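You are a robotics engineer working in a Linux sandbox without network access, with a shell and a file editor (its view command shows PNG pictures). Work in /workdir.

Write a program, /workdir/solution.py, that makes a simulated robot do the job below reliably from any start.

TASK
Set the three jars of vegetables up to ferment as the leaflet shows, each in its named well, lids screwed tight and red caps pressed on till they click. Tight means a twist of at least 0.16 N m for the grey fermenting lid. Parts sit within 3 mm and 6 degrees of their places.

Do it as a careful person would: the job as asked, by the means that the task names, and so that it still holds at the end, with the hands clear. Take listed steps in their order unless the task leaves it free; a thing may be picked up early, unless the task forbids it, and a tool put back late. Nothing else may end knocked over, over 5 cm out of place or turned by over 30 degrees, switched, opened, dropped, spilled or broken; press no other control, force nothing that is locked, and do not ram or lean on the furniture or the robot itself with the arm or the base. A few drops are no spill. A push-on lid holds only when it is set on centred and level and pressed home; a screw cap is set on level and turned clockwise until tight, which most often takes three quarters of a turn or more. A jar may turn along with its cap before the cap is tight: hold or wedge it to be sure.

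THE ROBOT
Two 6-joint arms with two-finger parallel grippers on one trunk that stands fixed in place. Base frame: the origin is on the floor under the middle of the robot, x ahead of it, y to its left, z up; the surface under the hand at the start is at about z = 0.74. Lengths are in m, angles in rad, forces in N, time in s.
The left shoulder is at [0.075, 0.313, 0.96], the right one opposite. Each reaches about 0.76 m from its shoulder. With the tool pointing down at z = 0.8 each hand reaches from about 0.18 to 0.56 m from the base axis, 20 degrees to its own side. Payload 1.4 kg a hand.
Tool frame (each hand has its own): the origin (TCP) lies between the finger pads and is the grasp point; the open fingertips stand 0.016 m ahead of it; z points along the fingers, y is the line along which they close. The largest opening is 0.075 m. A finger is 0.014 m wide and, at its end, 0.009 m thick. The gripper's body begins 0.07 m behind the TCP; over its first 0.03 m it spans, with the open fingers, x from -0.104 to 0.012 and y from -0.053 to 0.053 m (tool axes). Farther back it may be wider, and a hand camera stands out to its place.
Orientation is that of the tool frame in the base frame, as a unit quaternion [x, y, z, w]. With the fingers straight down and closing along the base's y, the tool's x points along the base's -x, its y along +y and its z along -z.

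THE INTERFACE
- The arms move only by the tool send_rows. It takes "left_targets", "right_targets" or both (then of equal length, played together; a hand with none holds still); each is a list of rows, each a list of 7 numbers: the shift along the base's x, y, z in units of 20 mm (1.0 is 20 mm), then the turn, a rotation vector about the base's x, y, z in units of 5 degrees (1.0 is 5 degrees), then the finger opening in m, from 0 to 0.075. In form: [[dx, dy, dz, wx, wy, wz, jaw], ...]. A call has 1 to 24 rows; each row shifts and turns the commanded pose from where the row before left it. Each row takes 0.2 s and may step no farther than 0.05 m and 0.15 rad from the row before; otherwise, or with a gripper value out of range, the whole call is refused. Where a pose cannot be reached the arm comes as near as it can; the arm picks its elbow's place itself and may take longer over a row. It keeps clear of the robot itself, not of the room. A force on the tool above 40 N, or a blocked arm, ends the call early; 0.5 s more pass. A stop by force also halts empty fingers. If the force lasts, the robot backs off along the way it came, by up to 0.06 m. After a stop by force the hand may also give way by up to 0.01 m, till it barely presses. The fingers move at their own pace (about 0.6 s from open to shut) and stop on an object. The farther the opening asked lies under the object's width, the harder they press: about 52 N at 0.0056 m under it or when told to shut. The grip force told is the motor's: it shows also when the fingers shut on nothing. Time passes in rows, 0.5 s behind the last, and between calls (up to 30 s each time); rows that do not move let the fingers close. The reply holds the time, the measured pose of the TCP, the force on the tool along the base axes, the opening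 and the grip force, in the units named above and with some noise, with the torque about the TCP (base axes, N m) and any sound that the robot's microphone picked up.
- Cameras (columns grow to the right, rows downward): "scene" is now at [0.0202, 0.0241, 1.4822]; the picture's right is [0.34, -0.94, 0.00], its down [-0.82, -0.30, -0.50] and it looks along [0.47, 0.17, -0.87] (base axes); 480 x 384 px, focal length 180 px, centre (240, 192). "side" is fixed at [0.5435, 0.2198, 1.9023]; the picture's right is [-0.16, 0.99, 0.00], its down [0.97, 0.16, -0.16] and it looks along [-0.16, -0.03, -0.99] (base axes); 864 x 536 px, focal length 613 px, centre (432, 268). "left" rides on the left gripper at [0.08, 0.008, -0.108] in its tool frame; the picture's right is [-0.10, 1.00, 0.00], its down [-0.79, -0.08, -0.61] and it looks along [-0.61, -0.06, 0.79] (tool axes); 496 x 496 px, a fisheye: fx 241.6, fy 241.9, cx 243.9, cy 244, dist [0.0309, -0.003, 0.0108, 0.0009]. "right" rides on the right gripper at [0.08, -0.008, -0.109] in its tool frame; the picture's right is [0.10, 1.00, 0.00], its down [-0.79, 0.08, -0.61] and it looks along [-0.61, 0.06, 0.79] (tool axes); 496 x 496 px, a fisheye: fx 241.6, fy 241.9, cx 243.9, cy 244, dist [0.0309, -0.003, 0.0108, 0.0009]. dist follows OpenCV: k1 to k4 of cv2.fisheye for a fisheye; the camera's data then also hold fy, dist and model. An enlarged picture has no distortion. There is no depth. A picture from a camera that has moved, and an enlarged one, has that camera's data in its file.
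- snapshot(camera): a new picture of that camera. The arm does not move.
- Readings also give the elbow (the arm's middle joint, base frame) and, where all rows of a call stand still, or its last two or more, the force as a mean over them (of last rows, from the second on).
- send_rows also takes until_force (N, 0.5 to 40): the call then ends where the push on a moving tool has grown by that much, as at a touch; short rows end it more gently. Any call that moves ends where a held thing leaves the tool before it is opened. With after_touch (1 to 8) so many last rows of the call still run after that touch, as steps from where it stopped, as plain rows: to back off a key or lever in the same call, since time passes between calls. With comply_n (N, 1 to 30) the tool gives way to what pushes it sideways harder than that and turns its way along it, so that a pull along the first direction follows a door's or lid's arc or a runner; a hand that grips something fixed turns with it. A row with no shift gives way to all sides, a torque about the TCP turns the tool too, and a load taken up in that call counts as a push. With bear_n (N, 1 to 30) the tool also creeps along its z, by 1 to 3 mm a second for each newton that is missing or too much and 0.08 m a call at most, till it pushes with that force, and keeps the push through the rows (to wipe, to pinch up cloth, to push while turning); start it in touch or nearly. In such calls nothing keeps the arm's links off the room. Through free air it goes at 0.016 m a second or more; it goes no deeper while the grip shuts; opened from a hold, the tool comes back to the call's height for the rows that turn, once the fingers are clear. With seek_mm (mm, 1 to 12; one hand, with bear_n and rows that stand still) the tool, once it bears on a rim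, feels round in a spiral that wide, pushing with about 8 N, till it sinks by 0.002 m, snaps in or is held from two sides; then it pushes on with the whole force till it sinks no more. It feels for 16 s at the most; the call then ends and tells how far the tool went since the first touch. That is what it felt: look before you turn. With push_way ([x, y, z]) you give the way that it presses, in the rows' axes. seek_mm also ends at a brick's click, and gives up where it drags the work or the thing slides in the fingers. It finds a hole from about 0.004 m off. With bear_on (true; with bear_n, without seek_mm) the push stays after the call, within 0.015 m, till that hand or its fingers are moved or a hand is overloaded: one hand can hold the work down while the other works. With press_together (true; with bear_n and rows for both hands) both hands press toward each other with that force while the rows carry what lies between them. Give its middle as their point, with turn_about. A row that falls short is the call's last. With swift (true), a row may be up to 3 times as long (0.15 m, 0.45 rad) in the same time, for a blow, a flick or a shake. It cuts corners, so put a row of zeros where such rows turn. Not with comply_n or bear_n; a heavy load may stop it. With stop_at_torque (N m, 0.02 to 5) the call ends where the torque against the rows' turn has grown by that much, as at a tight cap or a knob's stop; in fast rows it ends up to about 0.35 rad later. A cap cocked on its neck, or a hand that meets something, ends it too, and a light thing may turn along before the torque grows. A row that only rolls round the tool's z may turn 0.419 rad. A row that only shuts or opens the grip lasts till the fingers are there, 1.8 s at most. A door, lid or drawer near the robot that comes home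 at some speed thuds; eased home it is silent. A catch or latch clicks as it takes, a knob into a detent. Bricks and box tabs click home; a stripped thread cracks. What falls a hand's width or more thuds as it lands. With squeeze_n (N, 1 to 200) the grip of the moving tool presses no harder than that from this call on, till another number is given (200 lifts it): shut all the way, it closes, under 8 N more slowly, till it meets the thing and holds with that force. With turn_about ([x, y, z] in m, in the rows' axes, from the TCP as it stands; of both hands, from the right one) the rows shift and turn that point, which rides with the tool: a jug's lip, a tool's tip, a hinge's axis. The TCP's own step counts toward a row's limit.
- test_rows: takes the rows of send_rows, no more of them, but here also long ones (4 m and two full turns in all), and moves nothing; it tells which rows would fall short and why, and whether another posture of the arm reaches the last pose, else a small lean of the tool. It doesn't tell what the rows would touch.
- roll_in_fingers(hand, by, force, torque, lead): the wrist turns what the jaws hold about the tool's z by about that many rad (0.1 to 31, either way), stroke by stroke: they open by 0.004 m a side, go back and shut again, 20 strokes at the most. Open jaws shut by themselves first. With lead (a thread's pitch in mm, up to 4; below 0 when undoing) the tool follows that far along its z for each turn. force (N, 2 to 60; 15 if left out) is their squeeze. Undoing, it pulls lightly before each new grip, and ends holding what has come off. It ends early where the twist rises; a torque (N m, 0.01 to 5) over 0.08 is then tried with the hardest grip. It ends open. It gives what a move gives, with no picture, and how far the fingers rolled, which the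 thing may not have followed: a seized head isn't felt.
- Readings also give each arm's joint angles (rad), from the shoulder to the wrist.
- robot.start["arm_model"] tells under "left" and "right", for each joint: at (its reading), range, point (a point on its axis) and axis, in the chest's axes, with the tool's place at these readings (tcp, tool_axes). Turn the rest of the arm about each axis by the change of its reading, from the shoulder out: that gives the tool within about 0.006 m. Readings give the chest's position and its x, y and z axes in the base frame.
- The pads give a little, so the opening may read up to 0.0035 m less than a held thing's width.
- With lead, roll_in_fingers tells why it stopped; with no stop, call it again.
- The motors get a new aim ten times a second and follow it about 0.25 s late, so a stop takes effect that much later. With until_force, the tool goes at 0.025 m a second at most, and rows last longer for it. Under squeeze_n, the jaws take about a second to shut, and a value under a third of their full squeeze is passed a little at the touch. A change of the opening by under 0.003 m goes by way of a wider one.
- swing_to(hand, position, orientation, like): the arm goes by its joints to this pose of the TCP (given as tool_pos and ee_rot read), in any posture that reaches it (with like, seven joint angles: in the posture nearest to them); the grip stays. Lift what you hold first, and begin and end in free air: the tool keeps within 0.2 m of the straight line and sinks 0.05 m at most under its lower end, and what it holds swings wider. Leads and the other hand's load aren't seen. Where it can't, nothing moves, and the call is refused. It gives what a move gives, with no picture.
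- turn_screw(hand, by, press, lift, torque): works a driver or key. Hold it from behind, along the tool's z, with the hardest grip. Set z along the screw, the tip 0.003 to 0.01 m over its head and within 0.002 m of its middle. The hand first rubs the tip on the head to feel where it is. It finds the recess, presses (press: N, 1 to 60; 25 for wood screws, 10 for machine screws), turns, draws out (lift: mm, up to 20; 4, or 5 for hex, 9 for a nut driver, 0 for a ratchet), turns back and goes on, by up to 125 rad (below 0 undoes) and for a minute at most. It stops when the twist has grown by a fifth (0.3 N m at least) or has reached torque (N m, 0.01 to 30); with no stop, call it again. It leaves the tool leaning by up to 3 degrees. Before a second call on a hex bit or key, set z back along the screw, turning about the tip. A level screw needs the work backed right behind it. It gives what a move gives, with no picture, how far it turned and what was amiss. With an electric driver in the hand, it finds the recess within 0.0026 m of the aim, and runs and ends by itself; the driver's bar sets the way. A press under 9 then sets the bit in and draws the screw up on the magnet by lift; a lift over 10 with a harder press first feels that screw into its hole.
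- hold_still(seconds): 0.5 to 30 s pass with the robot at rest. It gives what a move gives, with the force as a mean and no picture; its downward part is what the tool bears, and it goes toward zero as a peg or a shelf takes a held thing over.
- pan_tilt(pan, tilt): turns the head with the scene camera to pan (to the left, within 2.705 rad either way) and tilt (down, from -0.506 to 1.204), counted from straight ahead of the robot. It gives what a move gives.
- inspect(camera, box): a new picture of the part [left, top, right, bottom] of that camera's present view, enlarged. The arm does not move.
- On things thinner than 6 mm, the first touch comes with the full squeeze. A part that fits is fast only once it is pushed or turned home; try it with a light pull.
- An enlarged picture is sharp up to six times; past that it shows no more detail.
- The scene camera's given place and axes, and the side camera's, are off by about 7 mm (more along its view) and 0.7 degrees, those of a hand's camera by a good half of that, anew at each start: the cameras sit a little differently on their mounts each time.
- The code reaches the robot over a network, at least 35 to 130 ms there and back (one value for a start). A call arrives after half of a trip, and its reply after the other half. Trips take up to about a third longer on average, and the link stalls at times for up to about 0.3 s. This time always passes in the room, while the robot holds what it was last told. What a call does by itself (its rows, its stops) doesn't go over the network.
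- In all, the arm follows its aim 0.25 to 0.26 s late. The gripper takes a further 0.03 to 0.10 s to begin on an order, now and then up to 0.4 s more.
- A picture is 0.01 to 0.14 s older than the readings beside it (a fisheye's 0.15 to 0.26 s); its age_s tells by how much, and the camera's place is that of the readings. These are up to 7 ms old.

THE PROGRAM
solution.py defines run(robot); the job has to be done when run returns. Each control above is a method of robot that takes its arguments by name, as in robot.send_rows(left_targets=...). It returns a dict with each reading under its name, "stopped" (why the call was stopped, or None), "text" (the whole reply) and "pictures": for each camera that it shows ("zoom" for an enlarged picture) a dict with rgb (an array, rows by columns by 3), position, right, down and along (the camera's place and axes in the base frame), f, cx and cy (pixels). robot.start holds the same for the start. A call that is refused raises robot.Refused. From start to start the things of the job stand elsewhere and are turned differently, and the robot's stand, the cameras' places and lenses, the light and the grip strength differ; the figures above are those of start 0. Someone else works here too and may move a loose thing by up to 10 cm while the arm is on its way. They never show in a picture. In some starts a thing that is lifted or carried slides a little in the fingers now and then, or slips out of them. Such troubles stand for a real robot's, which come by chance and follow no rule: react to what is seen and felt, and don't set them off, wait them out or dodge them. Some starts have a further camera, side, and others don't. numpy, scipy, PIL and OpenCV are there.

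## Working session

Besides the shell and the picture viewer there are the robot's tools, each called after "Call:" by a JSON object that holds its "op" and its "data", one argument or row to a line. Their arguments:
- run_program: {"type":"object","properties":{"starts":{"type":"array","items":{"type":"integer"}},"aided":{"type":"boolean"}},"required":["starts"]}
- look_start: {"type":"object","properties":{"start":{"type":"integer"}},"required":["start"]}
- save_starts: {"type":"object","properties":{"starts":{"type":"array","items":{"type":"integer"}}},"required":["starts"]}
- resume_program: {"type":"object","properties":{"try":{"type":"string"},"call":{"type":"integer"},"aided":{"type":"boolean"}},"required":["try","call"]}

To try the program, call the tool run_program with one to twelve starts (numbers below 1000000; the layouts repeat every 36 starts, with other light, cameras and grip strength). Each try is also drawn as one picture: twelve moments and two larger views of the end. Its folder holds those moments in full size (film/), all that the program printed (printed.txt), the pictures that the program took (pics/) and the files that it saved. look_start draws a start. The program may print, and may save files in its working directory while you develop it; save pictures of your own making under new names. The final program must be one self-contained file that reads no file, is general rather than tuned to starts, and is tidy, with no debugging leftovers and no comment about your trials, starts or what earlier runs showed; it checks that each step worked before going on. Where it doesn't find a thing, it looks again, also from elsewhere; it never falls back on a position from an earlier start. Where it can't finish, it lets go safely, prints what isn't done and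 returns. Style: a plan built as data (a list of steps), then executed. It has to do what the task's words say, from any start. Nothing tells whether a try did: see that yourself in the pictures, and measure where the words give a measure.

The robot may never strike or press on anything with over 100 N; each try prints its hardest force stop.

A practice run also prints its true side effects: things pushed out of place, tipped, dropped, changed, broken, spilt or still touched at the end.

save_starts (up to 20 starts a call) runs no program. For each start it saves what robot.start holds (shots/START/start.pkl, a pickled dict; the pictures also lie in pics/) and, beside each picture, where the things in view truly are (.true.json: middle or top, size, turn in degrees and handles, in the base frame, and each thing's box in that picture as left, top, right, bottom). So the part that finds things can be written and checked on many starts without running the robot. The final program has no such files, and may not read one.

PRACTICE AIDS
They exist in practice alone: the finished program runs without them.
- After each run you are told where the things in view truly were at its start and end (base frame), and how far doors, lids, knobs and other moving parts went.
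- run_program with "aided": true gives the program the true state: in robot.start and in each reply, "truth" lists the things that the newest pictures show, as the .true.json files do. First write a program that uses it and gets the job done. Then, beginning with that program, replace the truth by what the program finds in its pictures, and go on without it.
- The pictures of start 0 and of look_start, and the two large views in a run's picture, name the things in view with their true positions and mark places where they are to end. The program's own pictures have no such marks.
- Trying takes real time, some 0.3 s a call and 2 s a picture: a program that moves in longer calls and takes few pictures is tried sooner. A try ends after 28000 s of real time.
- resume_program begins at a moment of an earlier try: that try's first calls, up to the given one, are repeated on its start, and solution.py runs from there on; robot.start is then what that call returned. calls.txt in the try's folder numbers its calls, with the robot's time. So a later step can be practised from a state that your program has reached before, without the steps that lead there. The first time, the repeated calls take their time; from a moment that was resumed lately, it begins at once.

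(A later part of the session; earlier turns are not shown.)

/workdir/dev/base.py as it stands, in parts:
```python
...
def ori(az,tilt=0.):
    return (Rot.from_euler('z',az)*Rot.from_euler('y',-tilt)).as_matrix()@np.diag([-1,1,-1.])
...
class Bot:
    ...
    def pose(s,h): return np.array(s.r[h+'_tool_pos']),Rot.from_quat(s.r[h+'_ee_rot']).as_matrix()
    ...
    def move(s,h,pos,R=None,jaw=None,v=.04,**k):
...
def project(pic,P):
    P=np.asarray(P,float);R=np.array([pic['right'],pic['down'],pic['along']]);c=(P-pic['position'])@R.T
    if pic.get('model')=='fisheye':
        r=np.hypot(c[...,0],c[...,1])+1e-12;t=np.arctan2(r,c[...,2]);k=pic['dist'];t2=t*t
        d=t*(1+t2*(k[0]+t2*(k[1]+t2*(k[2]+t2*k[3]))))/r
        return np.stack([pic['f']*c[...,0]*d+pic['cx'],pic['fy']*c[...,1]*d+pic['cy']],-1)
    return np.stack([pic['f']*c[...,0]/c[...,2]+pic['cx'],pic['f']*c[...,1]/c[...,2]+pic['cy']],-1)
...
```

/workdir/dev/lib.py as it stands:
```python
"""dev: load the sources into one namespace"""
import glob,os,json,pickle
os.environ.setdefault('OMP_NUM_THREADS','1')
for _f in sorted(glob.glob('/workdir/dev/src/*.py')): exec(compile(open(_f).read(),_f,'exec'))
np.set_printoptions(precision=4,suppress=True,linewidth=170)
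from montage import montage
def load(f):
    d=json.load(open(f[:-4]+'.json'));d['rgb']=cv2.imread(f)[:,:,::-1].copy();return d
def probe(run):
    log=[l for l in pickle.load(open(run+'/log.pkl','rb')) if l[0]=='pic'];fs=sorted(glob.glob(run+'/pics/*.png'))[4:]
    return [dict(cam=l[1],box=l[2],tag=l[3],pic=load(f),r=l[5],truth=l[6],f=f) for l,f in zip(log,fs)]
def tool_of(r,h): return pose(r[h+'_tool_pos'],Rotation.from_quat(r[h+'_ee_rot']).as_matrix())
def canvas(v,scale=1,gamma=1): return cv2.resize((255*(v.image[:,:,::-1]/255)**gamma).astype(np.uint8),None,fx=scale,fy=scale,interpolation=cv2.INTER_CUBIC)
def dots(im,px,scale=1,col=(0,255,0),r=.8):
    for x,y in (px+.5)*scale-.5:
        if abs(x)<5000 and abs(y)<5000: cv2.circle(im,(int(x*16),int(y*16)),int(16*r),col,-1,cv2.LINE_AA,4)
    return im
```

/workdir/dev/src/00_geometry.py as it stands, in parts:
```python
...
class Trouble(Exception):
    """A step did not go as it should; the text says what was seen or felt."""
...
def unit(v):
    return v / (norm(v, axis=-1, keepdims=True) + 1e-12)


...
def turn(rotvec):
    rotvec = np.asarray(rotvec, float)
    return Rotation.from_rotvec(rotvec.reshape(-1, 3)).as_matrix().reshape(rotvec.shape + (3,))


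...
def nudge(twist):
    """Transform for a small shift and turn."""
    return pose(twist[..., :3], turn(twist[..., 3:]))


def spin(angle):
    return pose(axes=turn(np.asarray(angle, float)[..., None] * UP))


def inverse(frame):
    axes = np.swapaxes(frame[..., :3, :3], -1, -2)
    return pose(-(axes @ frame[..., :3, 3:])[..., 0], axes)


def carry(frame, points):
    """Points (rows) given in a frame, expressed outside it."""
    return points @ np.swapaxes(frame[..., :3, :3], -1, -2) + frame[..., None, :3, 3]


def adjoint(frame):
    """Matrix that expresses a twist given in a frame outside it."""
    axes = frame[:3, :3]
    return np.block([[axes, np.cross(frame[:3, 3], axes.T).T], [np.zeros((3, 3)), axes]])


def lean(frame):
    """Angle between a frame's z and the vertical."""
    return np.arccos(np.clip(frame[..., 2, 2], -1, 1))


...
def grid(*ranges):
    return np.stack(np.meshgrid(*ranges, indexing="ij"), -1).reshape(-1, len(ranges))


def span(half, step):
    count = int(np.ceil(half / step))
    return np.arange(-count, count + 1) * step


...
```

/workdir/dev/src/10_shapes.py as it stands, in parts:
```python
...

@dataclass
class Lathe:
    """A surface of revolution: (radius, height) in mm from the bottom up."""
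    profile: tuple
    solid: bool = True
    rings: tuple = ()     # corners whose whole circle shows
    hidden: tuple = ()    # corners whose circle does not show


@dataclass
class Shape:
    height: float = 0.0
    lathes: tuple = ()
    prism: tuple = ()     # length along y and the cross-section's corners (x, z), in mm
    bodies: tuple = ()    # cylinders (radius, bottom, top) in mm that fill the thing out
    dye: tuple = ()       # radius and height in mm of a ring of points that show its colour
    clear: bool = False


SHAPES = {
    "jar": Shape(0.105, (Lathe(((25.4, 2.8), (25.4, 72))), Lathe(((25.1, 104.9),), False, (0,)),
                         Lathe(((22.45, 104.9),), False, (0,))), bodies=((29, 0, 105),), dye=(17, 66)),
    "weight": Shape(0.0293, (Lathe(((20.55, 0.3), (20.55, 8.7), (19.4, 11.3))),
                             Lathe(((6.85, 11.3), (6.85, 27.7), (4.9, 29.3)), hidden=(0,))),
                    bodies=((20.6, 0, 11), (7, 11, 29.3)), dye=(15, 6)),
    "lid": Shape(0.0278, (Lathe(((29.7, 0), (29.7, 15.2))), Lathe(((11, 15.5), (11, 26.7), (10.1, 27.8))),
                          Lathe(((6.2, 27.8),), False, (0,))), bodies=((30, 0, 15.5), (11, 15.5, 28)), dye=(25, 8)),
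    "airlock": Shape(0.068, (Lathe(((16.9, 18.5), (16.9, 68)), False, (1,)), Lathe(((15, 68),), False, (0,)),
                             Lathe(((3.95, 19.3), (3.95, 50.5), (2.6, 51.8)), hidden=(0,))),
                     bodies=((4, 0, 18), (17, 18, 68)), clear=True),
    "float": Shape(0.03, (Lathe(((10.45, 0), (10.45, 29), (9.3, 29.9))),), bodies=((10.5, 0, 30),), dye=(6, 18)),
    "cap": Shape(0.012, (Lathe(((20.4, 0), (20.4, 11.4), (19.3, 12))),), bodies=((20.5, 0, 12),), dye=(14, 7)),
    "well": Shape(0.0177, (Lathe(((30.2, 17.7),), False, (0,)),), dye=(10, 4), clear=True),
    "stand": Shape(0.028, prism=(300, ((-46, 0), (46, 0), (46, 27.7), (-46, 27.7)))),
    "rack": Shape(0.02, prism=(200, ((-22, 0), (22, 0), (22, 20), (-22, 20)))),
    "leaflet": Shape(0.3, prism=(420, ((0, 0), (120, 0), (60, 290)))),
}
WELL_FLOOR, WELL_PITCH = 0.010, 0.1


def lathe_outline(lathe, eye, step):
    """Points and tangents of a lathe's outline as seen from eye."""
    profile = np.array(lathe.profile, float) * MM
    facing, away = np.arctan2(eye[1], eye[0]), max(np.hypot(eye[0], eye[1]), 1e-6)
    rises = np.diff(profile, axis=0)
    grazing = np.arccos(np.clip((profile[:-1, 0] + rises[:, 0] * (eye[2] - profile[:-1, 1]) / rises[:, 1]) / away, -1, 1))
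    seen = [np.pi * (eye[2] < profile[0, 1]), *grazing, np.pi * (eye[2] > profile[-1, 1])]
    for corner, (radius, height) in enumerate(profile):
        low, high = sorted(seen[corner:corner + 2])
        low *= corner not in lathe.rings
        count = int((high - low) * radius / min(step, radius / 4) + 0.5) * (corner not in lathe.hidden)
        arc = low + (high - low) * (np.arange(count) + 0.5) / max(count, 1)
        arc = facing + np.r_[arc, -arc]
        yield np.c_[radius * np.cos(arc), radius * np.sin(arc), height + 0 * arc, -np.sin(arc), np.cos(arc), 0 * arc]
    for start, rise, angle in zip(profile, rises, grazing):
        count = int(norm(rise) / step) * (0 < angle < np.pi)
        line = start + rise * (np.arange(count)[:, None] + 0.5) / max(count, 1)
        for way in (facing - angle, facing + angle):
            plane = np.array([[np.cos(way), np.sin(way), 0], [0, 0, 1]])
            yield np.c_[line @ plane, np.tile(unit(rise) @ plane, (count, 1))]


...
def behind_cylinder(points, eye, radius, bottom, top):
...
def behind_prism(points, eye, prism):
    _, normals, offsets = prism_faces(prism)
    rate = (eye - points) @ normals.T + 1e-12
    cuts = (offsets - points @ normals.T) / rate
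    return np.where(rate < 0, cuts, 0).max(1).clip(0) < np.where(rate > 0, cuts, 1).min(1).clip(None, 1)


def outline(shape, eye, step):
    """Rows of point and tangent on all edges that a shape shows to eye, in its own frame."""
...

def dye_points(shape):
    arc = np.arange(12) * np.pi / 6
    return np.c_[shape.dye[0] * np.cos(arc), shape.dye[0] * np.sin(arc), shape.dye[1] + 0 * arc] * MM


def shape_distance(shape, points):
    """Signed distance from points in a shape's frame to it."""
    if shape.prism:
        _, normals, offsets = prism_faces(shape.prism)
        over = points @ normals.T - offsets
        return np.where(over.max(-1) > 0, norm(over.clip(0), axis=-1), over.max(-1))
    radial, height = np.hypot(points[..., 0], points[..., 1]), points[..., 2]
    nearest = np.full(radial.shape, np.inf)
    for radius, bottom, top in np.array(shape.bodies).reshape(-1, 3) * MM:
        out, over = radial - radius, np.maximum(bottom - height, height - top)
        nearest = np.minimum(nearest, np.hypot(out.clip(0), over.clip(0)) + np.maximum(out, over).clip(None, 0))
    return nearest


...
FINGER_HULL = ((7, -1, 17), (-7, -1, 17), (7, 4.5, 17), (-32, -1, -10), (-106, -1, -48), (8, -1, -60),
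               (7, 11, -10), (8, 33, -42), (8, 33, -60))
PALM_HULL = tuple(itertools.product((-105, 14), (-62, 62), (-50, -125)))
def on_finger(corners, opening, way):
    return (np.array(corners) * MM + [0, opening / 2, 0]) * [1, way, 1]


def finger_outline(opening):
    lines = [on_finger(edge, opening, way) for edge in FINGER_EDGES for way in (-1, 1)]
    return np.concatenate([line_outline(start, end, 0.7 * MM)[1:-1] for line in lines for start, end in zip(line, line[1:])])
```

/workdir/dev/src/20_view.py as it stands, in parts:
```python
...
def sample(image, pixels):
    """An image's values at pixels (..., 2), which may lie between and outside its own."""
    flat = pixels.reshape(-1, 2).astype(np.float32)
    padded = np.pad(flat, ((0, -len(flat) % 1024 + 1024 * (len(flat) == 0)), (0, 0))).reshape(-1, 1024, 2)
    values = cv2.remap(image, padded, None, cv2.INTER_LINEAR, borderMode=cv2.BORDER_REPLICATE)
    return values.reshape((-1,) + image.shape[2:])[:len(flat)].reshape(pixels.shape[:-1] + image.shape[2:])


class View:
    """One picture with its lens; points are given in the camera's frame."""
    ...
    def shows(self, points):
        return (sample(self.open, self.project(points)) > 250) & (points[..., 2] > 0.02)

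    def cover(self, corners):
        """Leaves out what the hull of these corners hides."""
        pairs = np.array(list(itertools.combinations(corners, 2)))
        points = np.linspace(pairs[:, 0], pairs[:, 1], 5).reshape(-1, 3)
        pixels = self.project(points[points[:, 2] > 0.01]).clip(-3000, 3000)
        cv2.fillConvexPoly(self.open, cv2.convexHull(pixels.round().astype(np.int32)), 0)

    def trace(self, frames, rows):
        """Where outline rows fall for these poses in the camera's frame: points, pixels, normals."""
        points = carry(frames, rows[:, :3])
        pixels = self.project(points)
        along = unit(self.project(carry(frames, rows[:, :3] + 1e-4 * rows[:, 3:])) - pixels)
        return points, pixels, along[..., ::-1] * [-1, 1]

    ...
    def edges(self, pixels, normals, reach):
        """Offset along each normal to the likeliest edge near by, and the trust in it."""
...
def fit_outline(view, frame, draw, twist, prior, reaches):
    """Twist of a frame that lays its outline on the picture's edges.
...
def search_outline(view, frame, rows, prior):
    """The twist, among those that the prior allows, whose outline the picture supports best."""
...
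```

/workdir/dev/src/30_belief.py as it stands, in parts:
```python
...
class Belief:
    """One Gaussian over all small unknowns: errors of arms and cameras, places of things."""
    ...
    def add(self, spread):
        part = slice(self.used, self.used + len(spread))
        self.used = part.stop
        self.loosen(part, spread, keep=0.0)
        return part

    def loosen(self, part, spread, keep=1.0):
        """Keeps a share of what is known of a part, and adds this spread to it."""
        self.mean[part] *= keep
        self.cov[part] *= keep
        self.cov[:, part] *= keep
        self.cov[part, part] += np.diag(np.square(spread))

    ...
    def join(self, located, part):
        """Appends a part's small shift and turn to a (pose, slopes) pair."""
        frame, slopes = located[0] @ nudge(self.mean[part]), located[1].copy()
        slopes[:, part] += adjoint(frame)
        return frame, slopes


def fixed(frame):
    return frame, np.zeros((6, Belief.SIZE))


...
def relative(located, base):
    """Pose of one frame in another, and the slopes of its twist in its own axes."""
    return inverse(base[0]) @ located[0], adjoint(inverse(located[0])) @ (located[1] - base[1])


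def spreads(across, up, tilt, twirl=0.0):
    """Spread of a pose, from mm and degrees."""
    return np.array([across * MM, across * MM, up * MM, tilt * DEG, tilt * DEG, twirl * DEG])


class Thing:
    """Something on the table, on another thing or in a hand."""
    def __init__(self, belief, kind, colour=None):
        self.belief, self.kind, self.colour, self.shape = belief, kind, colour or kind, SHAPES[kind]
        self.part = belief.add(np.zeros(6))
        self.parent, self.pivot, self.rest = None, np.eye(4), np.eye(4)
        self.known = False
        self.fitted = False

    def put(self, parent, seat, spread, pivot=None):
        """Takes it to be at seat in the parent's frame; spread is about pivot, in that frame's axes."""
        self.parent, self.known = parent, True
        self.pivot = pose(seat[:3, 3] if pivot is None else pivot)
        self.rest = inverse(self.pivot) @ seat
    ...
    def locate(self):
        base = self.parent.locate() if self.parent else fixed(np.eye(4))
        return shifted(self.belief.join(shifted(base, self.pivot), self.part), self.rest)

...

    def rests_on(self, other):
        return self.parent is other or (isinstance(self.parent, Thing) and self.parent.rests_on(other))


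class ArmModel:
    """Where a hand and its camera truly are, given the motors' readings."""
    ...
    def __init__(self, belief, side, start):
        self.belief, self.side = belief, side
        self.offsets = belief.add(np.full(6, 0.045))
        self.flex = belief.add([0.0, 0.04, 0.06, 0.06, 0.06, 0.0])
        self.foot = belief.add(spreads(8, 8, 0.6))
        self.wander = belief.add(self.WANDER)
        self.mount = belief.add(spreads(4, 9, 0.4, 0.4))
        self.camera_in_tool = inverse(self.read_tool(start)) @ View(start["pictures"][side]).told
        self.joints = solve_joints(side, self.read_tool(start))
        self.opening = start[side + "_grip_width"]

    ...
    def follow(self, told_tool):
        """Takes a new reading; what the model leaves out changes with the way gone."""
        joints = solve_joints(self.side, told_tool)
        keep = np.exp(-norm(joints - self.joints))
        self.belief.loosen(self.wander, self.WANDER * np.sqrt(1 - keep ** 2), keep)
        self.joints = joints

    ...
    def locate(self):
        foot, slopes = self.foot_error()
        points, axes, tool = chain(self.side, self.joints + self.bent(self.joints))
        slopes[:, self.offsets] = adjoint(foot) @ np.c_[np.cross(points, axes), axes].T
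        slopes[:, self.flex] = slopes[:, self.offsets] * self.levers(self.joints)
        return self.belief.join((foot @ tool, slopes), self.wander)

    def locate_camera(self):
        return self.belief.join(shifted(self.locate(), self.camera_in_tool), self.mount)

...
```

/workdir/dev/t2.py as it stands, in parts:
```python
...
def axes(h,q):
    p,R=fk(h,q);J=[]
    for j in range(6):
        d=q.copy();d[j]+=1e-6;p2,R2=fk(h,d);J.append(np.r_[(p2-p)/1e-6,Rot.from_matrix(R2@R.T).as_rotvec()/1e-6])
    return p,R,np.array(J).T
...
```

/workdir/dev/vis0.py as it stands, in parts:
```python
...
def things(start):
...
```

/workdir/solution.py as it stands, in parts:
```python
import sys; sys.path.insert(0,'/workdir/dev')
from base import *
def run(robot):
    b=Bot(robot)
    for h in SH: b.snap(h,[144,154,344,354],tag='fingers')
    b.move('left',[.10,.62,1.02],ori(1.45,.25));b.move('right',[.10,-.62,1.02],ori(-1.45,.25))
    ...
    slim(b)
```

View /workdir/dev/m.png

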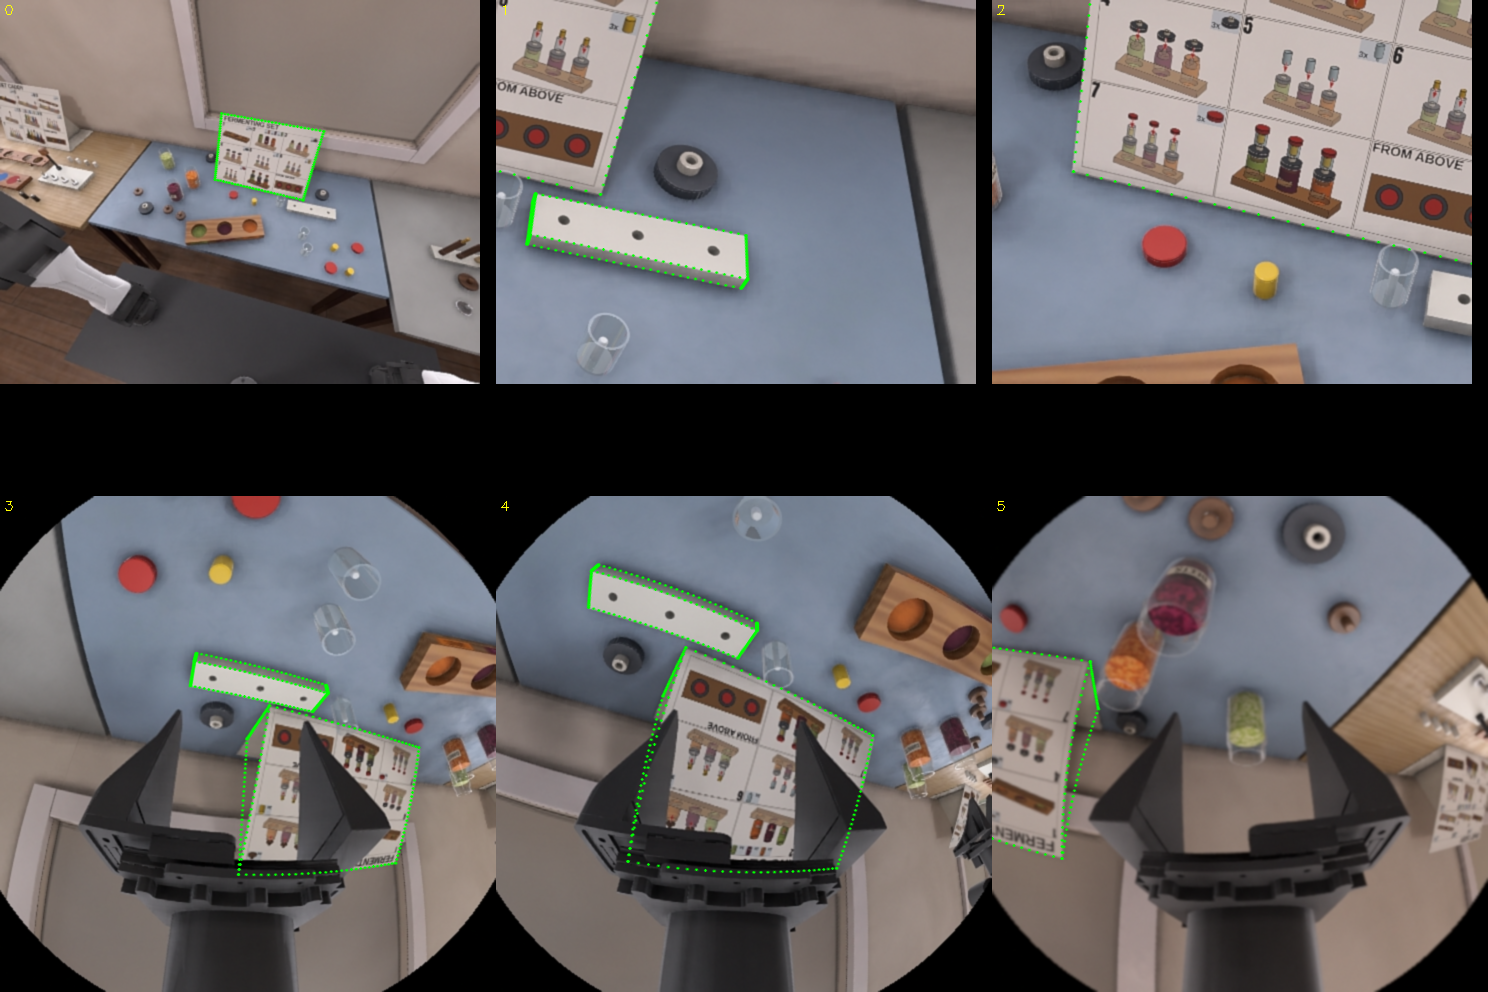

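```bash
cd /workdir/dev/src && python3 - <<'E'
import re
s=open('10_shapes.py').read()
a=s.index('@dataclass\nclass Shape');b=s.index('def lathe_outline')
s=s[:a]+'''@dataclass
class Shape:
    height: float
    lathes: tuple = ()
    prism: tuple = ()     # length along y and the cross-section's corners (x, z), in mm
    bodies: tuple = ()    # cylinders (radius, bottom, top) in mm that fill the thing out
    dye: tuple = ()       # points in mm that show its colour


def ring(radius, height, count=12):
    return tuple((radius * np.cos(a), radius * np.sin(a), height) for a in np.arange(count) * 2 * np.pi / count)


def block(length, width, height):
    return length, ((-width / 2, 0), (width / 2, 0), (width / 2, height), (-width / 2, height))


SHAPES = {
    "jar": Shape(0.105, (Lathe(((25.4, 2.8), (25.4, 72))), Lathe(((25.1, 104.9),), False, (0,)),
                         Lathe(((22.45, 104.9),), False, (0,))), bodies=((29, 0, 105),), dye=ring(17, 66)),
    "weight": Shape(0.0293, (Lathe(((20.55, 0.3), (20.55, 8.7), (19.4, 11.3))),
                             Lathe(((6.85, 11.3), (6.85, 27.7), (4.9, 29.3)), hidden=(0,))),
                    bodies=((20.6, 0, 11), (7, 11, 29.3)), dye=ring(15, 6)),
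    "lid": Shape(0.0278, (Lathe(((29.7, 0), (29.7, 15.2))), Lathe(((11, 15.5), (11, 26.7), (10.1, 27.8))),
                          Lathe(((6.2, 27.8),), False, (0,))), bodies=((30, 0, 15.5), (11, 15.5, 28)), dye=ring(25, 8)),
    "airlock": Shape(0.068, (Lathe(((16.9, 18.5), (16.9, 68)), False, (1,)), Lathe(((15, 68),), False, (0,)),
                             Lathe(((3.95, 19.3), (3.95, 50.5), (2.6, 51.8)), hidden=(0,))),
                     bodies=((4, 0, 18), (17, 18, 68))),
    "float": Shape(0.03, (Lathe(((10.45, 0), (10.45, 29), (9.3, 29.9))),), bodies=((10.5, 0, 30),), dye=ring(6, 18)),
    "cap": Shape(0.012, (Lathe(((20.4, 0), (20.4, 11.4), (19.3, 12))),), bodies=((20.5, 0, 12),), dye=ring(14, 7)),
    "well": Shape(0.0177, (Lathe(((30.2, 17.7),), False, (0,)),)),
    "stand": Shape(0.028, prism=block(300, 92, 27.7),
                   dye=tuple(itertools.product((-34, 34), (-138, -50, 50, 138), (27.7,)))),
    "rack": Shape(0.017, prism=block(200, 50, 17), dye=tuple(itertools.product((-15, 15), (-88, -30, 30, 88), (17,)))),
    "leaflet": Shape(0.265, prism=(420, ((0, 0), (120, 0), (144, 265))),
                     dye=tuple((144 * up, y, 265 * up) for up in (0.05, 0.3, 0.58, 0.85) for y in (-195, -75, 75, 195))),
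}
WELL_FLOOR, WELL_PITCH = 0.010, 0.1
VEGETABLES = ("kraut", "beet", "carrot")
# Colours against the table's: log red/green, log blue/green and log brightness.
COLOURS = {
    "kraut": (0.05, -0.6, 0.12), "beet": (0.68, 0.08, -0.9), "carrot": (0.66, -0.76, -0.25),
    "weight": (0.34, -0.3, -0.44), "lid": (0.07, -0.04, -0.62), "float": (0.28, -1.16, 0.15),
    "cap": (1.16, -0.2, -0.8), "stand": (0.43, -0.51, -0.12), "rack": (0.14, -0.2, 0.36), "leaflet": (0.15, -0.2, 0.25),
}


'''+s[b:]
a=s.index('def dye_points');b=s.index('def shape_distance')
s=s[:a]+'''def hidden_by(shape, points, eye):
    """Which points a shape hides from eye, all in its frame."""
    points = points + 1.5 * MM * unit(eye - points)
    if shape.prism:
        return behind_prism(points, eye, shape.prism)
    hidden = np.zeros(len(points), bool)
    for lathe in shape.lathes:
        if lathe.solid:
            (radius, bottom), top = lathe.profile[0], lathe.profile[-1][1]
            hidden |= behind_cylinder(points, eye, (radius + 0.7) * MM, bottom * MM, (top + 0.7) * MM)
    return hidden


'''+s[b:]
open('10_shapes.py','w').write(s)
E
cat > 40_sight.py <<'E'
# ---------------------------------------------------------------------------- seeing

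class Look:
    """A picture, the way to locate its camera, and the colour that the table has in it."""

    def __init__(self, view, locate, table_tone):
        self.view, self.locate, self.table_tone = view, locate, table_tone

    def local(self, points):
        return carry(inverse(self.locate()[0]), points)

    def likeness(self, colour, points):
        """How much the picture has this colour at these points of the room, from 0 to 1."""
        wanted = np.array(COLOURS[colour])
        leeway = np.array([*[0.07 + 0.17 * norm(wanted[:2])] * 2, 0.24 + 0.3 * min(norm(wanted[:2]), 0.6)])
        tone = sample(self.view.tone, self.view.project(self.local(points))) - self.table_tone
        return np.exp(-0.5 * (((tone - wanted) / leeway) ** 2).sum(-1))


@dataclass
class Fit:
    twist: np.ndarray
    information: np.ndarray
    pull: np.ndarray
    share: float
    points: np.ndarray


class Sight:
    """Finds the things with the head's and the hands' cameras and keeps track of them."""

    FURNITURE = ("leaflet", "stand", "rack")
    PARTS = ("jar", "cap", "float", "weight", "lid", "airlock")
    ON_TABLE = spreads(8, 0.3, 0.2)

    def __init__(self, robot, belief, arms):
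        self.robot, self.belief, self.arms = robot, belief, arms
        self.head = belief.add(spreads(7, 14, 0.7, 0.7))
        self.lens = {name: View(robot.start["pictures"][name]) for name in ("scene", *arms)}
        self.tones, self.table, self.aimed = {}, None, set()
        self.things = [Thing(belief, kind) for kind in self.FURNITURE]
        self.things += [Thing(belief, kind, name) for kind in ("well", "jar") for name in VEGETABLES]
        self.things += [Thing(belief, kind) for kind in self.PARTS[1:] for _ in VEGETABLES]

    def all(self, kind):
        return [thing for thing in self.things if thing.kind == kind]

    def one(self, kind, colour=None):
        return next(thing for thing in self.all(kind) if colour in (None, thing.colour))

    def placed(self):
        """The things whose place is known, with their poses."""
        return [(thing, thing.frame) for thing in self.things if thing.is_known()]

    def inside_table(self, points):
        """How far points lie inside the table's edges."""
        sides = unit(np.roll(self.table, -1, 0) - self.table)
        offsets = points[..., None, :2] - self.table
        return (sides[:, 0] * offsets[..., 1] - sides[:, 1] * offsets[..., 0]).min(-1)

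    def table_points(self, step, margin=0.0):
        low, high = self.table.min(0), self.table.max(0)
        points = grid(np.arange(low[0], high[0], step), np.arange(low[1], high[1], step), [TABLE_Z])
        return points[self.inside_table(points) > margin]

    # ---- taking pictures

    def take(self, camera, box=None):
        if box is None:
            view = View(self.robot.snapshot(camera=camera)["pictures"][camera])
            self.lens[camera] = view
        else:
            view = View(self.robot.inspect(camera=camera, box=[float(edge) for edge in box])["pictures"]["zoom"])
        if camera == "scene":
            look = Look(view, lambda: self.belief.join(fixed(view.told), self.head), None)
        else:
            arm = self.arms[camera]
            arm.follow(view.told @ inverse(arm.camera_in_tool))
            look = Look(view, arm.locate_camera, None)
        if self.table is None:
            self.table = self.find_table(look)
        points = look.local(self.table_points(0.012))
        tones = sample(view.tone, view.project(points))[view.shows(points)]
        tones = tones[(tones[:, 1] - tones[:, 0] > 0.1) & (tones[:, 2] > 4.0)]
        if len(tones) > 40:
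            blue = tones[:, 1] - tones[:, 0]
            self.tones[camera] = np.median(tones[blue > 0.75 * np.percentile(blue, 80)], 0)
        look.table_tone = self.tones.get(camera, self.tones.get("scene"))
        return look

    def box_round(self, camera, points, least):
        """A box of the camera's shape round these points of its frame, at least that many pixels high."""
        lens = self.lens[camera]
        pixels = lens.project(points)
        shape = lens.size / lens.size[1]
        half = shape * min(max((np.ptp(pixels, axis=0) / shape).max(), least), 0.75 * lens.size[1]) / 2
        middle = np.clip((pixels.min(0) + pixels.max(0)) / 2, half, lens.size - half)
        return np.r_[middle - half, middle + half]

    @staticmethod
    def find_table(look):
        """Corners of the table, the large blue patch, counter-clockwise."""
        tone = cv2.GaussianBlur(look.view.tone, (0, 0), 1.0)
        blue = np.where(tone[..., 2] > np.percentile(tone[..., 2], 35), tone[..., 1] - tone[..., 0], -1)
        patch = (blue > np.percentile(blue, 97) - 0.12).astype(np.uint8)
        patch = cv2.morphologyEx(cv2.morphologyEx(patch, cv2.MORPH_OPEN, np.ones((3, 3))), cv2.MORPH_CLOSE, np.ones((7, 7)))
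        _, labels, stats, _ = cv2.connectedComponentsWithStats(patch)
        if len(stats) < 2:
            raise Trouble("the table is not in view")
        camera = look.locate()[0]
        rays = look.view.rays(np.argwhere(labels == 1 + stats[1:, cv2.CC_STAT_AREA].argmax())[:, ::-1]) @ camera[:3, :3].T
        points = camera[:2, 3] + rays[:, :2] * (TABLE_Z - camera[2, 3]) / rays[:, 2:]
        corners = cv2.boxPoints(cv2.minAreaRect(points.astype(np.float32))).astype(float)
        return corners[np.argsort(np.arctan2(*(corners - corners.mean(0)).T[::-1]))]

    # ---- measuring things that are roughly known

    def unhidden(self, look, points, others):
        """Which of these points of the room the picture shows, given the other things."""
        camera = look.locate()[0]
        shown = look.view.shows(carry(inverse(camera), points))
        middle, eye = points.mean(0), camera[:3, 3]
        reach, way = norm(points - middle, axis=1).max() + 0.11, unit(eye - middle)
        for other, frame in others:
            if other.shape.prism or norm(np.cross(frame[:3, 3] - middle, way)) < reach:
                local = carry(inverse(frame), np.r_[points, [eye]])
                shown &= ~hidden_by(other.shape, local[:-1], local[-1])
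        return shown

    def visible_outline(self, look, shape, frame, others):
        """The rows of a shape's outline that show with it at this pose, and their share of all."""
        eye = (inverse(frame) @ look.locate()[0])[:3, 3]
        rows = outline(shape, eye, 2.5 * norm(eye) / look.view.focal[0])
        shown = self.unhidden(look, carry(frame, rows[:, :3]), others)
        return rows[shown], shown.mean()

    def fit(self, look, thing, frame, prior, others):
        """Fits a thing's outline, starting from this pose in the room."""
        camera = look.locate()[0]
        seen = inverse(camera) @ frame
        rows = self.visible_outline(look, thing.shape, frame, others)[0]
        twist = search_outline(look.view, seen, rows, prior) if len(rows) >= 10 else np.zeros(6)
        fit = Fit(*fit_outline(look.view, seen, lambda at: self.visible_outline(look, thing.shape, camera @ at, others)[0],
                               twist, prior, (2.0, 1.3, 1.0)))
        if thing.shape.dye:
            points = carry(frame @ nudge(fit.twist), np.array(thing.shape.dye) * MM)
            likeness = look.likeness(thing.colour, points)[self.unhidden(look, points, others)]
            if len(likeness) > 3:
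                fit.share *= min(0.4 + 2 * likeness.mean(), 1.0)
        return fit

    def absorb(self, look, seen, slopes, fit, doubt=1.0):
        """Takes a fit in, no firmer than the outline's model deserves."""
        points = carry(seen, fit.points)
        middle, size = points.mean(0), norm(points.std(0))
        blur = doubt * np.hypot(0.3 * norm(middle) / look.view.focal[0], 0.12 * MM)
        floor = np.diag([blur ** 2] * 3 + [(1.5 * blur / size) ** 2] * 3)
        floor[:3, :3] += np.outer(middle, middle) * (0.7 * blur / size) ** 2
        about = adjoint(inverse(seen) @ pose(middle))
        damping = np.linalg.inv(np.eye(6) + fit.information @ about @ floor @ about.T)
        self.belief.absorb(slopes, damping @ fit.information, damping @ fit.pull)

    def measure(self, look, thing, placed):
        """Whether a thing is where it is thought to be, or close by; None if the picture cannot tell."""
        others = [entry for entry in placed if entry[0] is not thing]
        frame = thing.frame
        seen, slopes = relative(thing.locate(), look.locate())
        rows, showing = self.visible_outline(look, thing.shape, frame, others)
        if len(rows) < 16 or (showing < 0.3 and not thing.shape.prism):
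            return None
        fit = self.fit(look, thing, frame, self.belief.spread(slopes), others)
        if fit.share < 0.7 and showing > 0.5:
            play = slopes[:, thing.part] * thing.play
            wider = self.fit(look, thing, frame, self.belief.spread(slopes) + play @ play.T, others)
            if wider.share > max(fit.share + 0.15, 0.6):
                self.belief.loosen(thing.part, thing.play)
                fit = wider
        if fit.share < 0.45:
            return False if showing > 0.7 and len(rows) > 30 else None
        self.absorb(look, seen, slopes, fit, (1.0 if fit.share > 0.65 else 3.0) * (5 if thing.kind in ("rack", "leaflet") else 1))
        return True

    def register(self, look, placed):
        """Lays the outlines of all things on the picture at once, where the camera's place is too vague."""
        world, middles = [np.zeros((0, 6))], []
        for thing, frame in placed:
            if thing.kind not in ("rack", "leaflet") and not thing.in_hand():
                rows = self.visible_outline(look, thing.shape, frame, [entry for entry in placed if entry[0] is not thing])[0]
                world.append(np.c_[carry(frame, rows[:, :3]), rows[:, 3:] @ frame[:3, :3].T])
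                middles += [(len(rows) * (thing.kind != "stand"), thing)]
        world = np.concatenate(world)
        if len(world) < 60:
            return
        frame, moves = max(middles, key=lambda entry: entry[0])[1].locate()
        moves = np.r_[(adjoint(pose(-frame[:3, 3])) @ moves)[:3], 0 * moves[3:]]
        seen, slopes = relative((np.eye(4), moves), look.locate())
        prior, flow = self.belief.spread(slopes), look.view.flow(seen, world[::10, :3])
        if np.einsum("nij,jk,nik->", flow, prior, flow) / len(flow) < 6 ** 2:
            return
        twist = search_outline(look.view, seen, world, prior)
        fit = Fit(*fit_outline(look.view, seen, lambda at: world[look.view.shows(carry(at, world[:, :3]))],
                               twist, prior, (4.0, 3.0, 2.0, 1.5)))
        if fit.share > 0.3:
            self.absorb(look, seen, slopes, fit, 5.0)

    def observe(self, look, things):
        """Measures these things in one picture; tells of each whether it is there."""
        self.register(look, self.placed())
        verdicts = {}
        for thing in things:
            if thing.is_known():
                verdicts[thing] = self.measure(look, thing, self.placed())
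        return verdicts

    # ---- finding things anew

    def scan(self, look, thing, frames):
        """The best of these poses for a thing: a list of (score, pose), far enough apart."""
        shape, camera = thing.shape, look.locate()[0]
        frames = frames[look.view.shows(look.local((frames @ [0, 0, shape.height / 2, 1])[:, :3]))]
        colour = np.ones(len(frames))
        if shape.dye:
            dye = np.array(shape.dye) * MM
            frames = frames[look.likeness(thing.colour, carry(frames, dye[::len(dye) // 3])).mean(1) > 0.15]
            colour = look.likeness(thing.colour, carry(frames, dye)).mean(1)
            order = np.argsort(-colour)[:min(int((colour > 0.15).sum()), 6000)]
            frames, colour = frames[order], colour[order]
        if not len(frames):
            return []
        eyes = (inverse(frames) @ camera)[:, :3, 3]
        facing = np.arctan2(eyes[:, 1], eyes[:, 0])
        slant = np.round(np.arctan2(eyes[:, 2], norm(eyes[:, :2], axis=1)) / 0.35)
        groups = 100 * slant + (np.round(facing / 0.5) if shape.prism else 0)
        score = np.zeros(len(frames))
        for group in np.unique(groups):
            members = np.flatnonzero(groups == group)
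            first = members[len(members) // 2]
            rows = outline(shape, eyes[first], 2 * MM)
            turned = frames[members] @ spin((facing[members] - facing[first]) * (not shape.prism))
            points, pixels, normals = look.view.trace(inverse(camera) @ turned, rows[::max(len(rows) // 60, 1)])
            shown = look.view.shows(points)
            blur = max(1.6 * MM * look.view.focal[0] / norm(eyes[first]), 1.0) * (1.5 if shape.prism else 1.0)
            support = look.view.support(pixels, normals, blur) * shown
            score[members] = support.sum(1) / np.maximum(shown.sum(1), 0.8 * shown.shape[1])
        score *= np.minimum(0.3 + 1.4 * colour, 1)
        found = []
        while score.max() > 0.15 and len(found) < 8:
            found.append((score.max(), frames[score.argmax()]))
            score[norm(frames[:, :3, 3] - found[-1][1][:3, 3], axis=1) < (0.05 if shape.prism else 0.012)] = 0
        return found

    def discover(self, looks, wanted, frames):
        """Looks for these like things at these poses and takes the best fits for them."""
        spread = spreads(4, 0.3, 0.2, 2.0 if wanted[0].shape.prism or lean(frames[0]) > 1 else 0.0)
        finds = sorted(((score, index, frame) for index, look in enumerate(looks)
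                        for score, frame in self.scan(look, wanted[0], frames)), key=lambda find: -find[0])
        placed, fits = self.placed(), []
        for score, index, frame in finds[:14]:
            look, about = looks[index], adjoint(pose(axes=frame[:3, :3].T))
            if self.is_vacant(wanted[0].shape, frame, placed):
                fit = self.fit(look, wanted[0], frame, about @ np.diag(spread ** 2) @ about.T, placed)
                showing = self.visible_outline(look, wanted[0].shape, frame, placed)[1]
                fits.append((fit.share * min(showing + 0.35, 1.0) * min(0.5 + 1.2 * score, 1.0), index, frame @ nudge(fit.twist)))
        waiting = list(wanted)
        for merit, index, frame in sorted(fits, key=lambda fit: -fit[0]):
            if waiting and merit > 0.5 and self.is_vacant(wanted[0].shape, frame, self.placed()):
                thing = waiting.pop()
                thing.put(None, frame, np.r_[spreads(25, 0.3, 0.2)[:5], 2 * spread[5]], spreads(10, 0, 0, 2 * spread[5] / DEG))
                self.adopt(looks[index], thing)

    def adopt(self, look, thing):
        """Ties a thing that was just found to the picture that it was found in."""
        seen, slopes = relative(thing.locate(), look.locate())
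        play = slopes[:, thing.part] * thing.play / 8
        others = [entry for entry in self.placed() if entry[0] is not thing]
        self.absorb(look, seen, slopes, self.fit(look, thing, thing.frame, play @ play.T + 1e-8 * np.eye(6), others))

    @staticmethod
    def is_vacant(shape, frame, placed):
        """Whether a shape at this pose would leave the known things their room."""
        core = [(0, 0, shape.height / 2 / MM)] + [point for radius, bottom, top in shape.bodies
                                                  for point in ring(0.7 * radius, (bottom + top) / 2, 6)]
        core = carry(frame, np.array(core) * MM)
        return all(shape_distance(other.shape, carry(inverse(at), core)).min() > 0 for other, at in placed)

    def resting_poses(self, kind, places, fallen):
        """Poses in which a thing may rest with its middle over these places."""
        shape = SHAPES[kind]
        if shape.prism:
            return (pose(places)[:, None] @ spin(span(0.7 if kind == "leaflet" else np.pi / 2, 0.05))).reshape(-1, 4, 4)
        if not fallen:
            return pose(places)
        lying = pose([-shape.height / 2, 0, max(body[0] for body in shape.bodies) * MM], turn([0, np.pi / 2, 0]))
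        return (pose(places)[:, None] @ spin(np.arange(24) * np.pi / 12) @ lying).reshape(-1, 4, 4)

    def missing(self, kind):
        """Groups of like things of a kind whose place is not known."""
        lost = [thing for thing in self.all(kind) if not thing.known]
        return [[thing for thing in lost if thing.colour == colour] for colour in dict.fromkeys(t.colour for t in lost)]

    def unexplained(self, looks, places, height):
        """The places over which one of the pictures shows edges that no known thing accounts for."""
        placed, keep = self.placed(), np.zeros(len(places), bool)
        points = places + height * UP
        for look in looks:
            local = look.local(points)
            blur = 7 * MM * look.view.focal[0] / np.median(local[:, 2].clip(0.1))
            busy = sample(cv2.GaussianBlur(norm(look.view.lines, axis=2), (0, 0), blur), look.view.project(local))
            keep |= (busy > 0.2) & self.unhidden(look, points, placed)
        return places[keep]

    def search(self, looks, kinds, near=None):
        """Finds what is missing of these kinds, standing or fallen over, in these pictures."""
        for fallen, kind in itertools.product((False, True), kinds):
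            for wanted in self.missing(kind) if not fallen or kind in ("airlock", "float") else ():
                places = self.table_points(0.008 if SHAPES[kind].prism else 0.005 if fallen else 0.003)
                if near is not None:
                    places = places[norm(places[:, :2] - near[:2], axis=1) < 0.15]
                if kind == "airlock" or fallen:
                    places = self.unexplained(looks, places, 0.015 if fallen else 0.045)
                if len(places):
                    self.discover(looks, wanted, self.resting_poses(kind, places, fallen))

    def name_wells(self, looks):
        """Gives each well of the stand the vegetable whose colour its floor has."""
        stand = self.one("stand")
        seats = pose([[0, step * WELL_PITCH, WELL_FLOOR] for step in (-1, 0, 1)])
        floors = carry(stand.frame @ seats, np.array(ring(8, 0)) * MM)
        likeness = np.max([[(look.likeness(name, floors) * look.view.shows(look.local(floors))).mean(1)
                            for name in VEGETABLES] for look in looks], 0)
        order = max(itertools.permutations(range(3)), key=lambda order: likeness[range(3), order].sum())
        if np.sort(likeness[range(3), order])[1] < 0.15:
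            raise Trouble("the wells' colours are not to be seen")
        for name, index in zip(VEGETABLES, order):
            self.one("well", name).put(stand, seats[index], spreads(0.15, 0.1, 0.1), np.zeros(6))

    def survey(self):
        """Checks all things with the head's camera and looks for the missing; the arms must be aside."""
        camera = self.take("scene").locate()[0]
        stand = self.one("stand")
        before = stand.frame

        def zoom(corners):
            corners = np.concatenate([np.c_[corners, np.full(len(corners), TABLE_Z + up)] for up in (0, 0.08)])
            return self.take("scene", self.box_round("scene", carry(inverse(camera), corners), 70))

        whole = zoom(self.table)
        for thing, there in self.observe(whole, [self.one(kind) for kind in self.FURNITURE]).items():
            thing.known = there is not False
        self.search([whole, Look(self.lens["scene"], whole.locate, whole.table_tone)], self.FURNITURE)
        if not stand.known:
            raise Trouble("the stand is not to be seen")
        if (stand.frame.T @ before)[0, 0] < 0:
            stand.rest = stand.rest @ spin(np.pi)
        sides = sorted((self.table[1] - self.table[0], self.table[3] - self.table[0]), key=norm)
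        sides = np.array(sides) / [[2], [3]]
        looks = [zoom(self.table[0] + (cell + grid([-0.06, 1.06], [-0.06, 1.06])) @ sides) for cell in grid(range(2), range(3))]
        if not self.one("well").known:
            self.name_wells(looks)
        verdicts = [self.observe(look, self.things) for look in looks]
        for thing in self.things:
            said = [verdict.get(thing) for verdict in verdicts]
            if thing.parent is None and not thing.shape.prism and False in said and True not in said:
                thing.known = False
        self.search(looks, self.PARTS)

    # ---- the hands' cameras

    def hand_look(self, side, box=None):
        """A picture of a hand's camera in which the gripper itself is left out."""
        arm = self.arms[side]
        if side not in self.aimed:
            self.aim_camera(arm)
        look = self.take(side, box)
        tool = relative(arm.locate(), look.locate())[0]
        for corners in (on_finger(FINGER_HULL, arm.opening, 1), on_finger(FINGER_HULL, arm.opening, -1), np.array(PALM_HULL) * MM):
            look.view.cover(carry(tool, corners))
        return look

    def aim_camera(self, arm):
        """Learns from the open fingertips how a hand's camera sits on its mount."""
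        rows = finger_outline(arm.opening)
        look = self.take(arm.side, self.box_round(arm.side, carry(inverse(arm.camera_in_tool), rows[:, :3]), 200))
        seen, slopes = relative(arm.locate(), look.locate())
        prior = self.belief.spread(slopes)
        twist = search_outline(look.view, seen, rows, prior)
        fit = Fit(*fit_outline(look.view, seen, lambda at: rows, twist, prior, (4.0, 3.0, 2.0, 1.3, 1.0)))
        if fit.share > 0.7:
            self.absorb(look, seen, slopes, fit)
            self.aimed.add(arm.side)

    def glance(self, side):
        """Measures all that a hand's whole picture shows; gives the picture and the verdicts."""
        look = self.hand_look(side)
        eye = look.locate()[0][:3, 3]
        near = [thing for thing, frame in self.placed()
                if thing.kind not in ("rack", "leaflet") and norm(frame[:3, 3] - eye) < 0.5]
        return look, self.observe(look, sorted(near, key=lambda thing: (thing.kind == "airlock", norm(thing.middle - eye))))

    def peer(self, side, things, context=()):
        """Measures these things in an enlarged picture of a hand's camera."""
        camera = self.arms[side].locate_camera()[0]
        points = np.concatenate([carry(thing.frame, outline(thing.shape, (inverse(thing.frame) @ camera)[:3, 3], 0.004)[:, :3])
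                                 for thing in things])
        points = (points[:, None] + 0.01 * np.r_[np.eye(3), -np.eye(3)]).reshape(-1, 3)
        look = self.hand_look(side, self.box_round(side, carry(inverse(camera), points), 120))
        return self.observe(look, [*context, *things])


E
python3 - <<'E'
s=open('/workdir/dev/src/30_belief.py').read()
s=s.replace('''        self.known = False
        self.fitted = False

    def put(self, parent, seat, spread, pivot=None):
        """Takes it to be at seat in the parent's frame; spread is about pivot, in that frame's axes."""
        self.parent, self.known = parent, True
''','''        self.known, self.play = False, np.zeros(6)

    def put(self, parent, seat, spread, play, pivot=None):
        """Takes it to be at seat in the parent's frame, to within spread, or play if it is disturbed.

        Both are about pivot, in that frame's axes.
        """
        self.parent, self.known, self.play = parent, True, play
''')
s=s.replace('''    def rests_on(self, other):
        return self.parent is other or (isinstance(self.parent, Thing) and self.parent.rests_on(other))
''','''    def is_known(self):
        return self.known and (not isinstance(self.parent, Thing) or self.parent.is_known())

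    def in_hand(self):
        return isinstance(self.parent, ArmModel)
''')
open('/workdir/dev/src/30_belief.py','w').write(s)
E
cd ..
cat > s1.py <<'E'
# survey probe: runs the real survey, records replies for offline replay
import sys; sys.path.insert(0,'/workdir/dev')
from lib import *
from base import Bot,ori
from rec import Recorder
def run(robot):
    b=Bot(robot)
    b.move('left',[.10,.62,1.02],ori(1.45,.25));b.move('right',[.10,-.62,1.02],ori(-1.45,.25))
    robot.pan_tilt(pan=.25,tilt=.9);robot.hold_still(seconds=.5)
    r=Recorder(robot);B=Belief();S=Sight(r,B,{h:ArmModel(B,h,robot.start) for h in ARM_FOOT})
    try: S.survey()
    except Exception as e: import traceback;traceback.print_exc()
    r.save();print([t.kind for t in S.things if not t.known])
E
cat > rec.py <<'E'
import pickle,cv2,numpy as np
class Recorder:
    def __init__(s,robot): s.robot=robot;s.start=robot.start;s.Refused=robot.Refused;s.log=[]
    def __getattr__(s,n):
        def f(**k):
            r=getattr(s.robot,n)(**k);s.log.append((n,k,r));return r
        return f
    def save(s,f='rec.pkl'): pickle.dump((dict(s.start),[(n,k,dict(r)) for n,k,r in s.log]),open(f,'wb'))
class Replay:
    def __init__(s,f): s.start,s.log=pickle.load(open(f,'rb'));s.i=0
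    def __getattr__(s,n):
        def f(**k):
            m,_,r=s.log[s.i];s.i+=1;assert m==n,(m,n);return r
        return f
E
cp s1.py ../solution.py
```

```text
(no output)
```

Call:
{"op": "run_program", "data": {
  "starts": [5],
  "aided": true
}}

```text
start 5: the program ran to its end; ended at 36 s after 12 calls; force stops 0; side effects: none; picture: runs/011_start5/film.png
truly, at the start (base frame, m): fermenting jar stand middle [0.359, 0.192, 0.754], turned -89.0 degrees; kraut jar middle [0.3, 0.587, 0.792], turned 154.0 degrees; stoneware weight middle [0.293, 0.463, 0.755], turned 65.0 degrees; clear airlock middle [0.395, -0.081, 0.757], turned -98.0 degrees; yellow airlock float middle [0.388, -0.121, 0.755], turned 95.0 degrees; beet jar middle [0.53, 0.641, 0.792], turned 72.0 degrees; stoneware weight middle [0.371, 0.685, 0.755], turned -158.0 degrees; clear airlock middle [0.407, -0.272, 0.774], turned 39.0 degrees; yellow airlock float middle [0.248, -0.121, 0.755], turned 175.0 degrees; carrot jar middle [0.412, 0.533, 0.792], turned 104.0 degrees; stoneware weight middle [0.292, 0.388, 0.755], turned -153.0 degrees; clear airlock middle [0.311, -0.171, 0.774], turned -158.0 degrees; yellow airlock float middle [0.517, -0.267, 0.755], turned 55.0 degrees; grey fermenting lid middle [0.413, 0.41, 0.754], turned -54.0 degrees; red airlock cap middle [0.262, 0.056, 0.746], turned -11.0 degrees; grey fermenting lid middle [0.479, 0.192, 0.754], turned 34.0 degrees
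truly, at the end (base frame, m): fermenting jar stand middle [0.359, 0.192, 0.754], turned -89.0 degrees; kraut jar middle [0.3, 0.587, 0.792], turned 154.0 degrees; stoneware weight middle [0.293, 0.463, 0.755], turned 65.0 degrees; clear airlock middle [0.395, -0.081, 0.757], turned -98.0 degrees; yellow airlock float middle [0.388, -0.121, 0.755], turned 95.0 degrees; beet jar middle [0.53, 0.641, 0.792], turned 72.0 degrees; stoneware weight middle [0.371, 0.685, 0.755], turned -158.0 degrees; clear airlock middle [0.407, -0.272, 0.774], turned 39.0 degrees; yellow airlock float middle [0.248, -0.121, 0.755], turned 175.0 degrees; carrot jar middle [0.412, 0.533, 0.792], turned 104.0 degrees; stoneware weight middle [0.292, 0.388, 0.755], turned -153.0 degrees; clear airlock middle [0.311, -0.171, 0.774], turned -158.0 degrees; yellow airlock float middle [0.517, -0.267, 0.755], turned 55.0 degrees; grey fermenting lid middle [0.413, 0.41, 0.754], turned -54.0 degrees; red airlock cap middle [0.262, 0.056, 0.746], turned -11.0 degrees; grey fermenting lid middle [0.479, 0.192, 0.754], turned 34.0 degrees
[]
```

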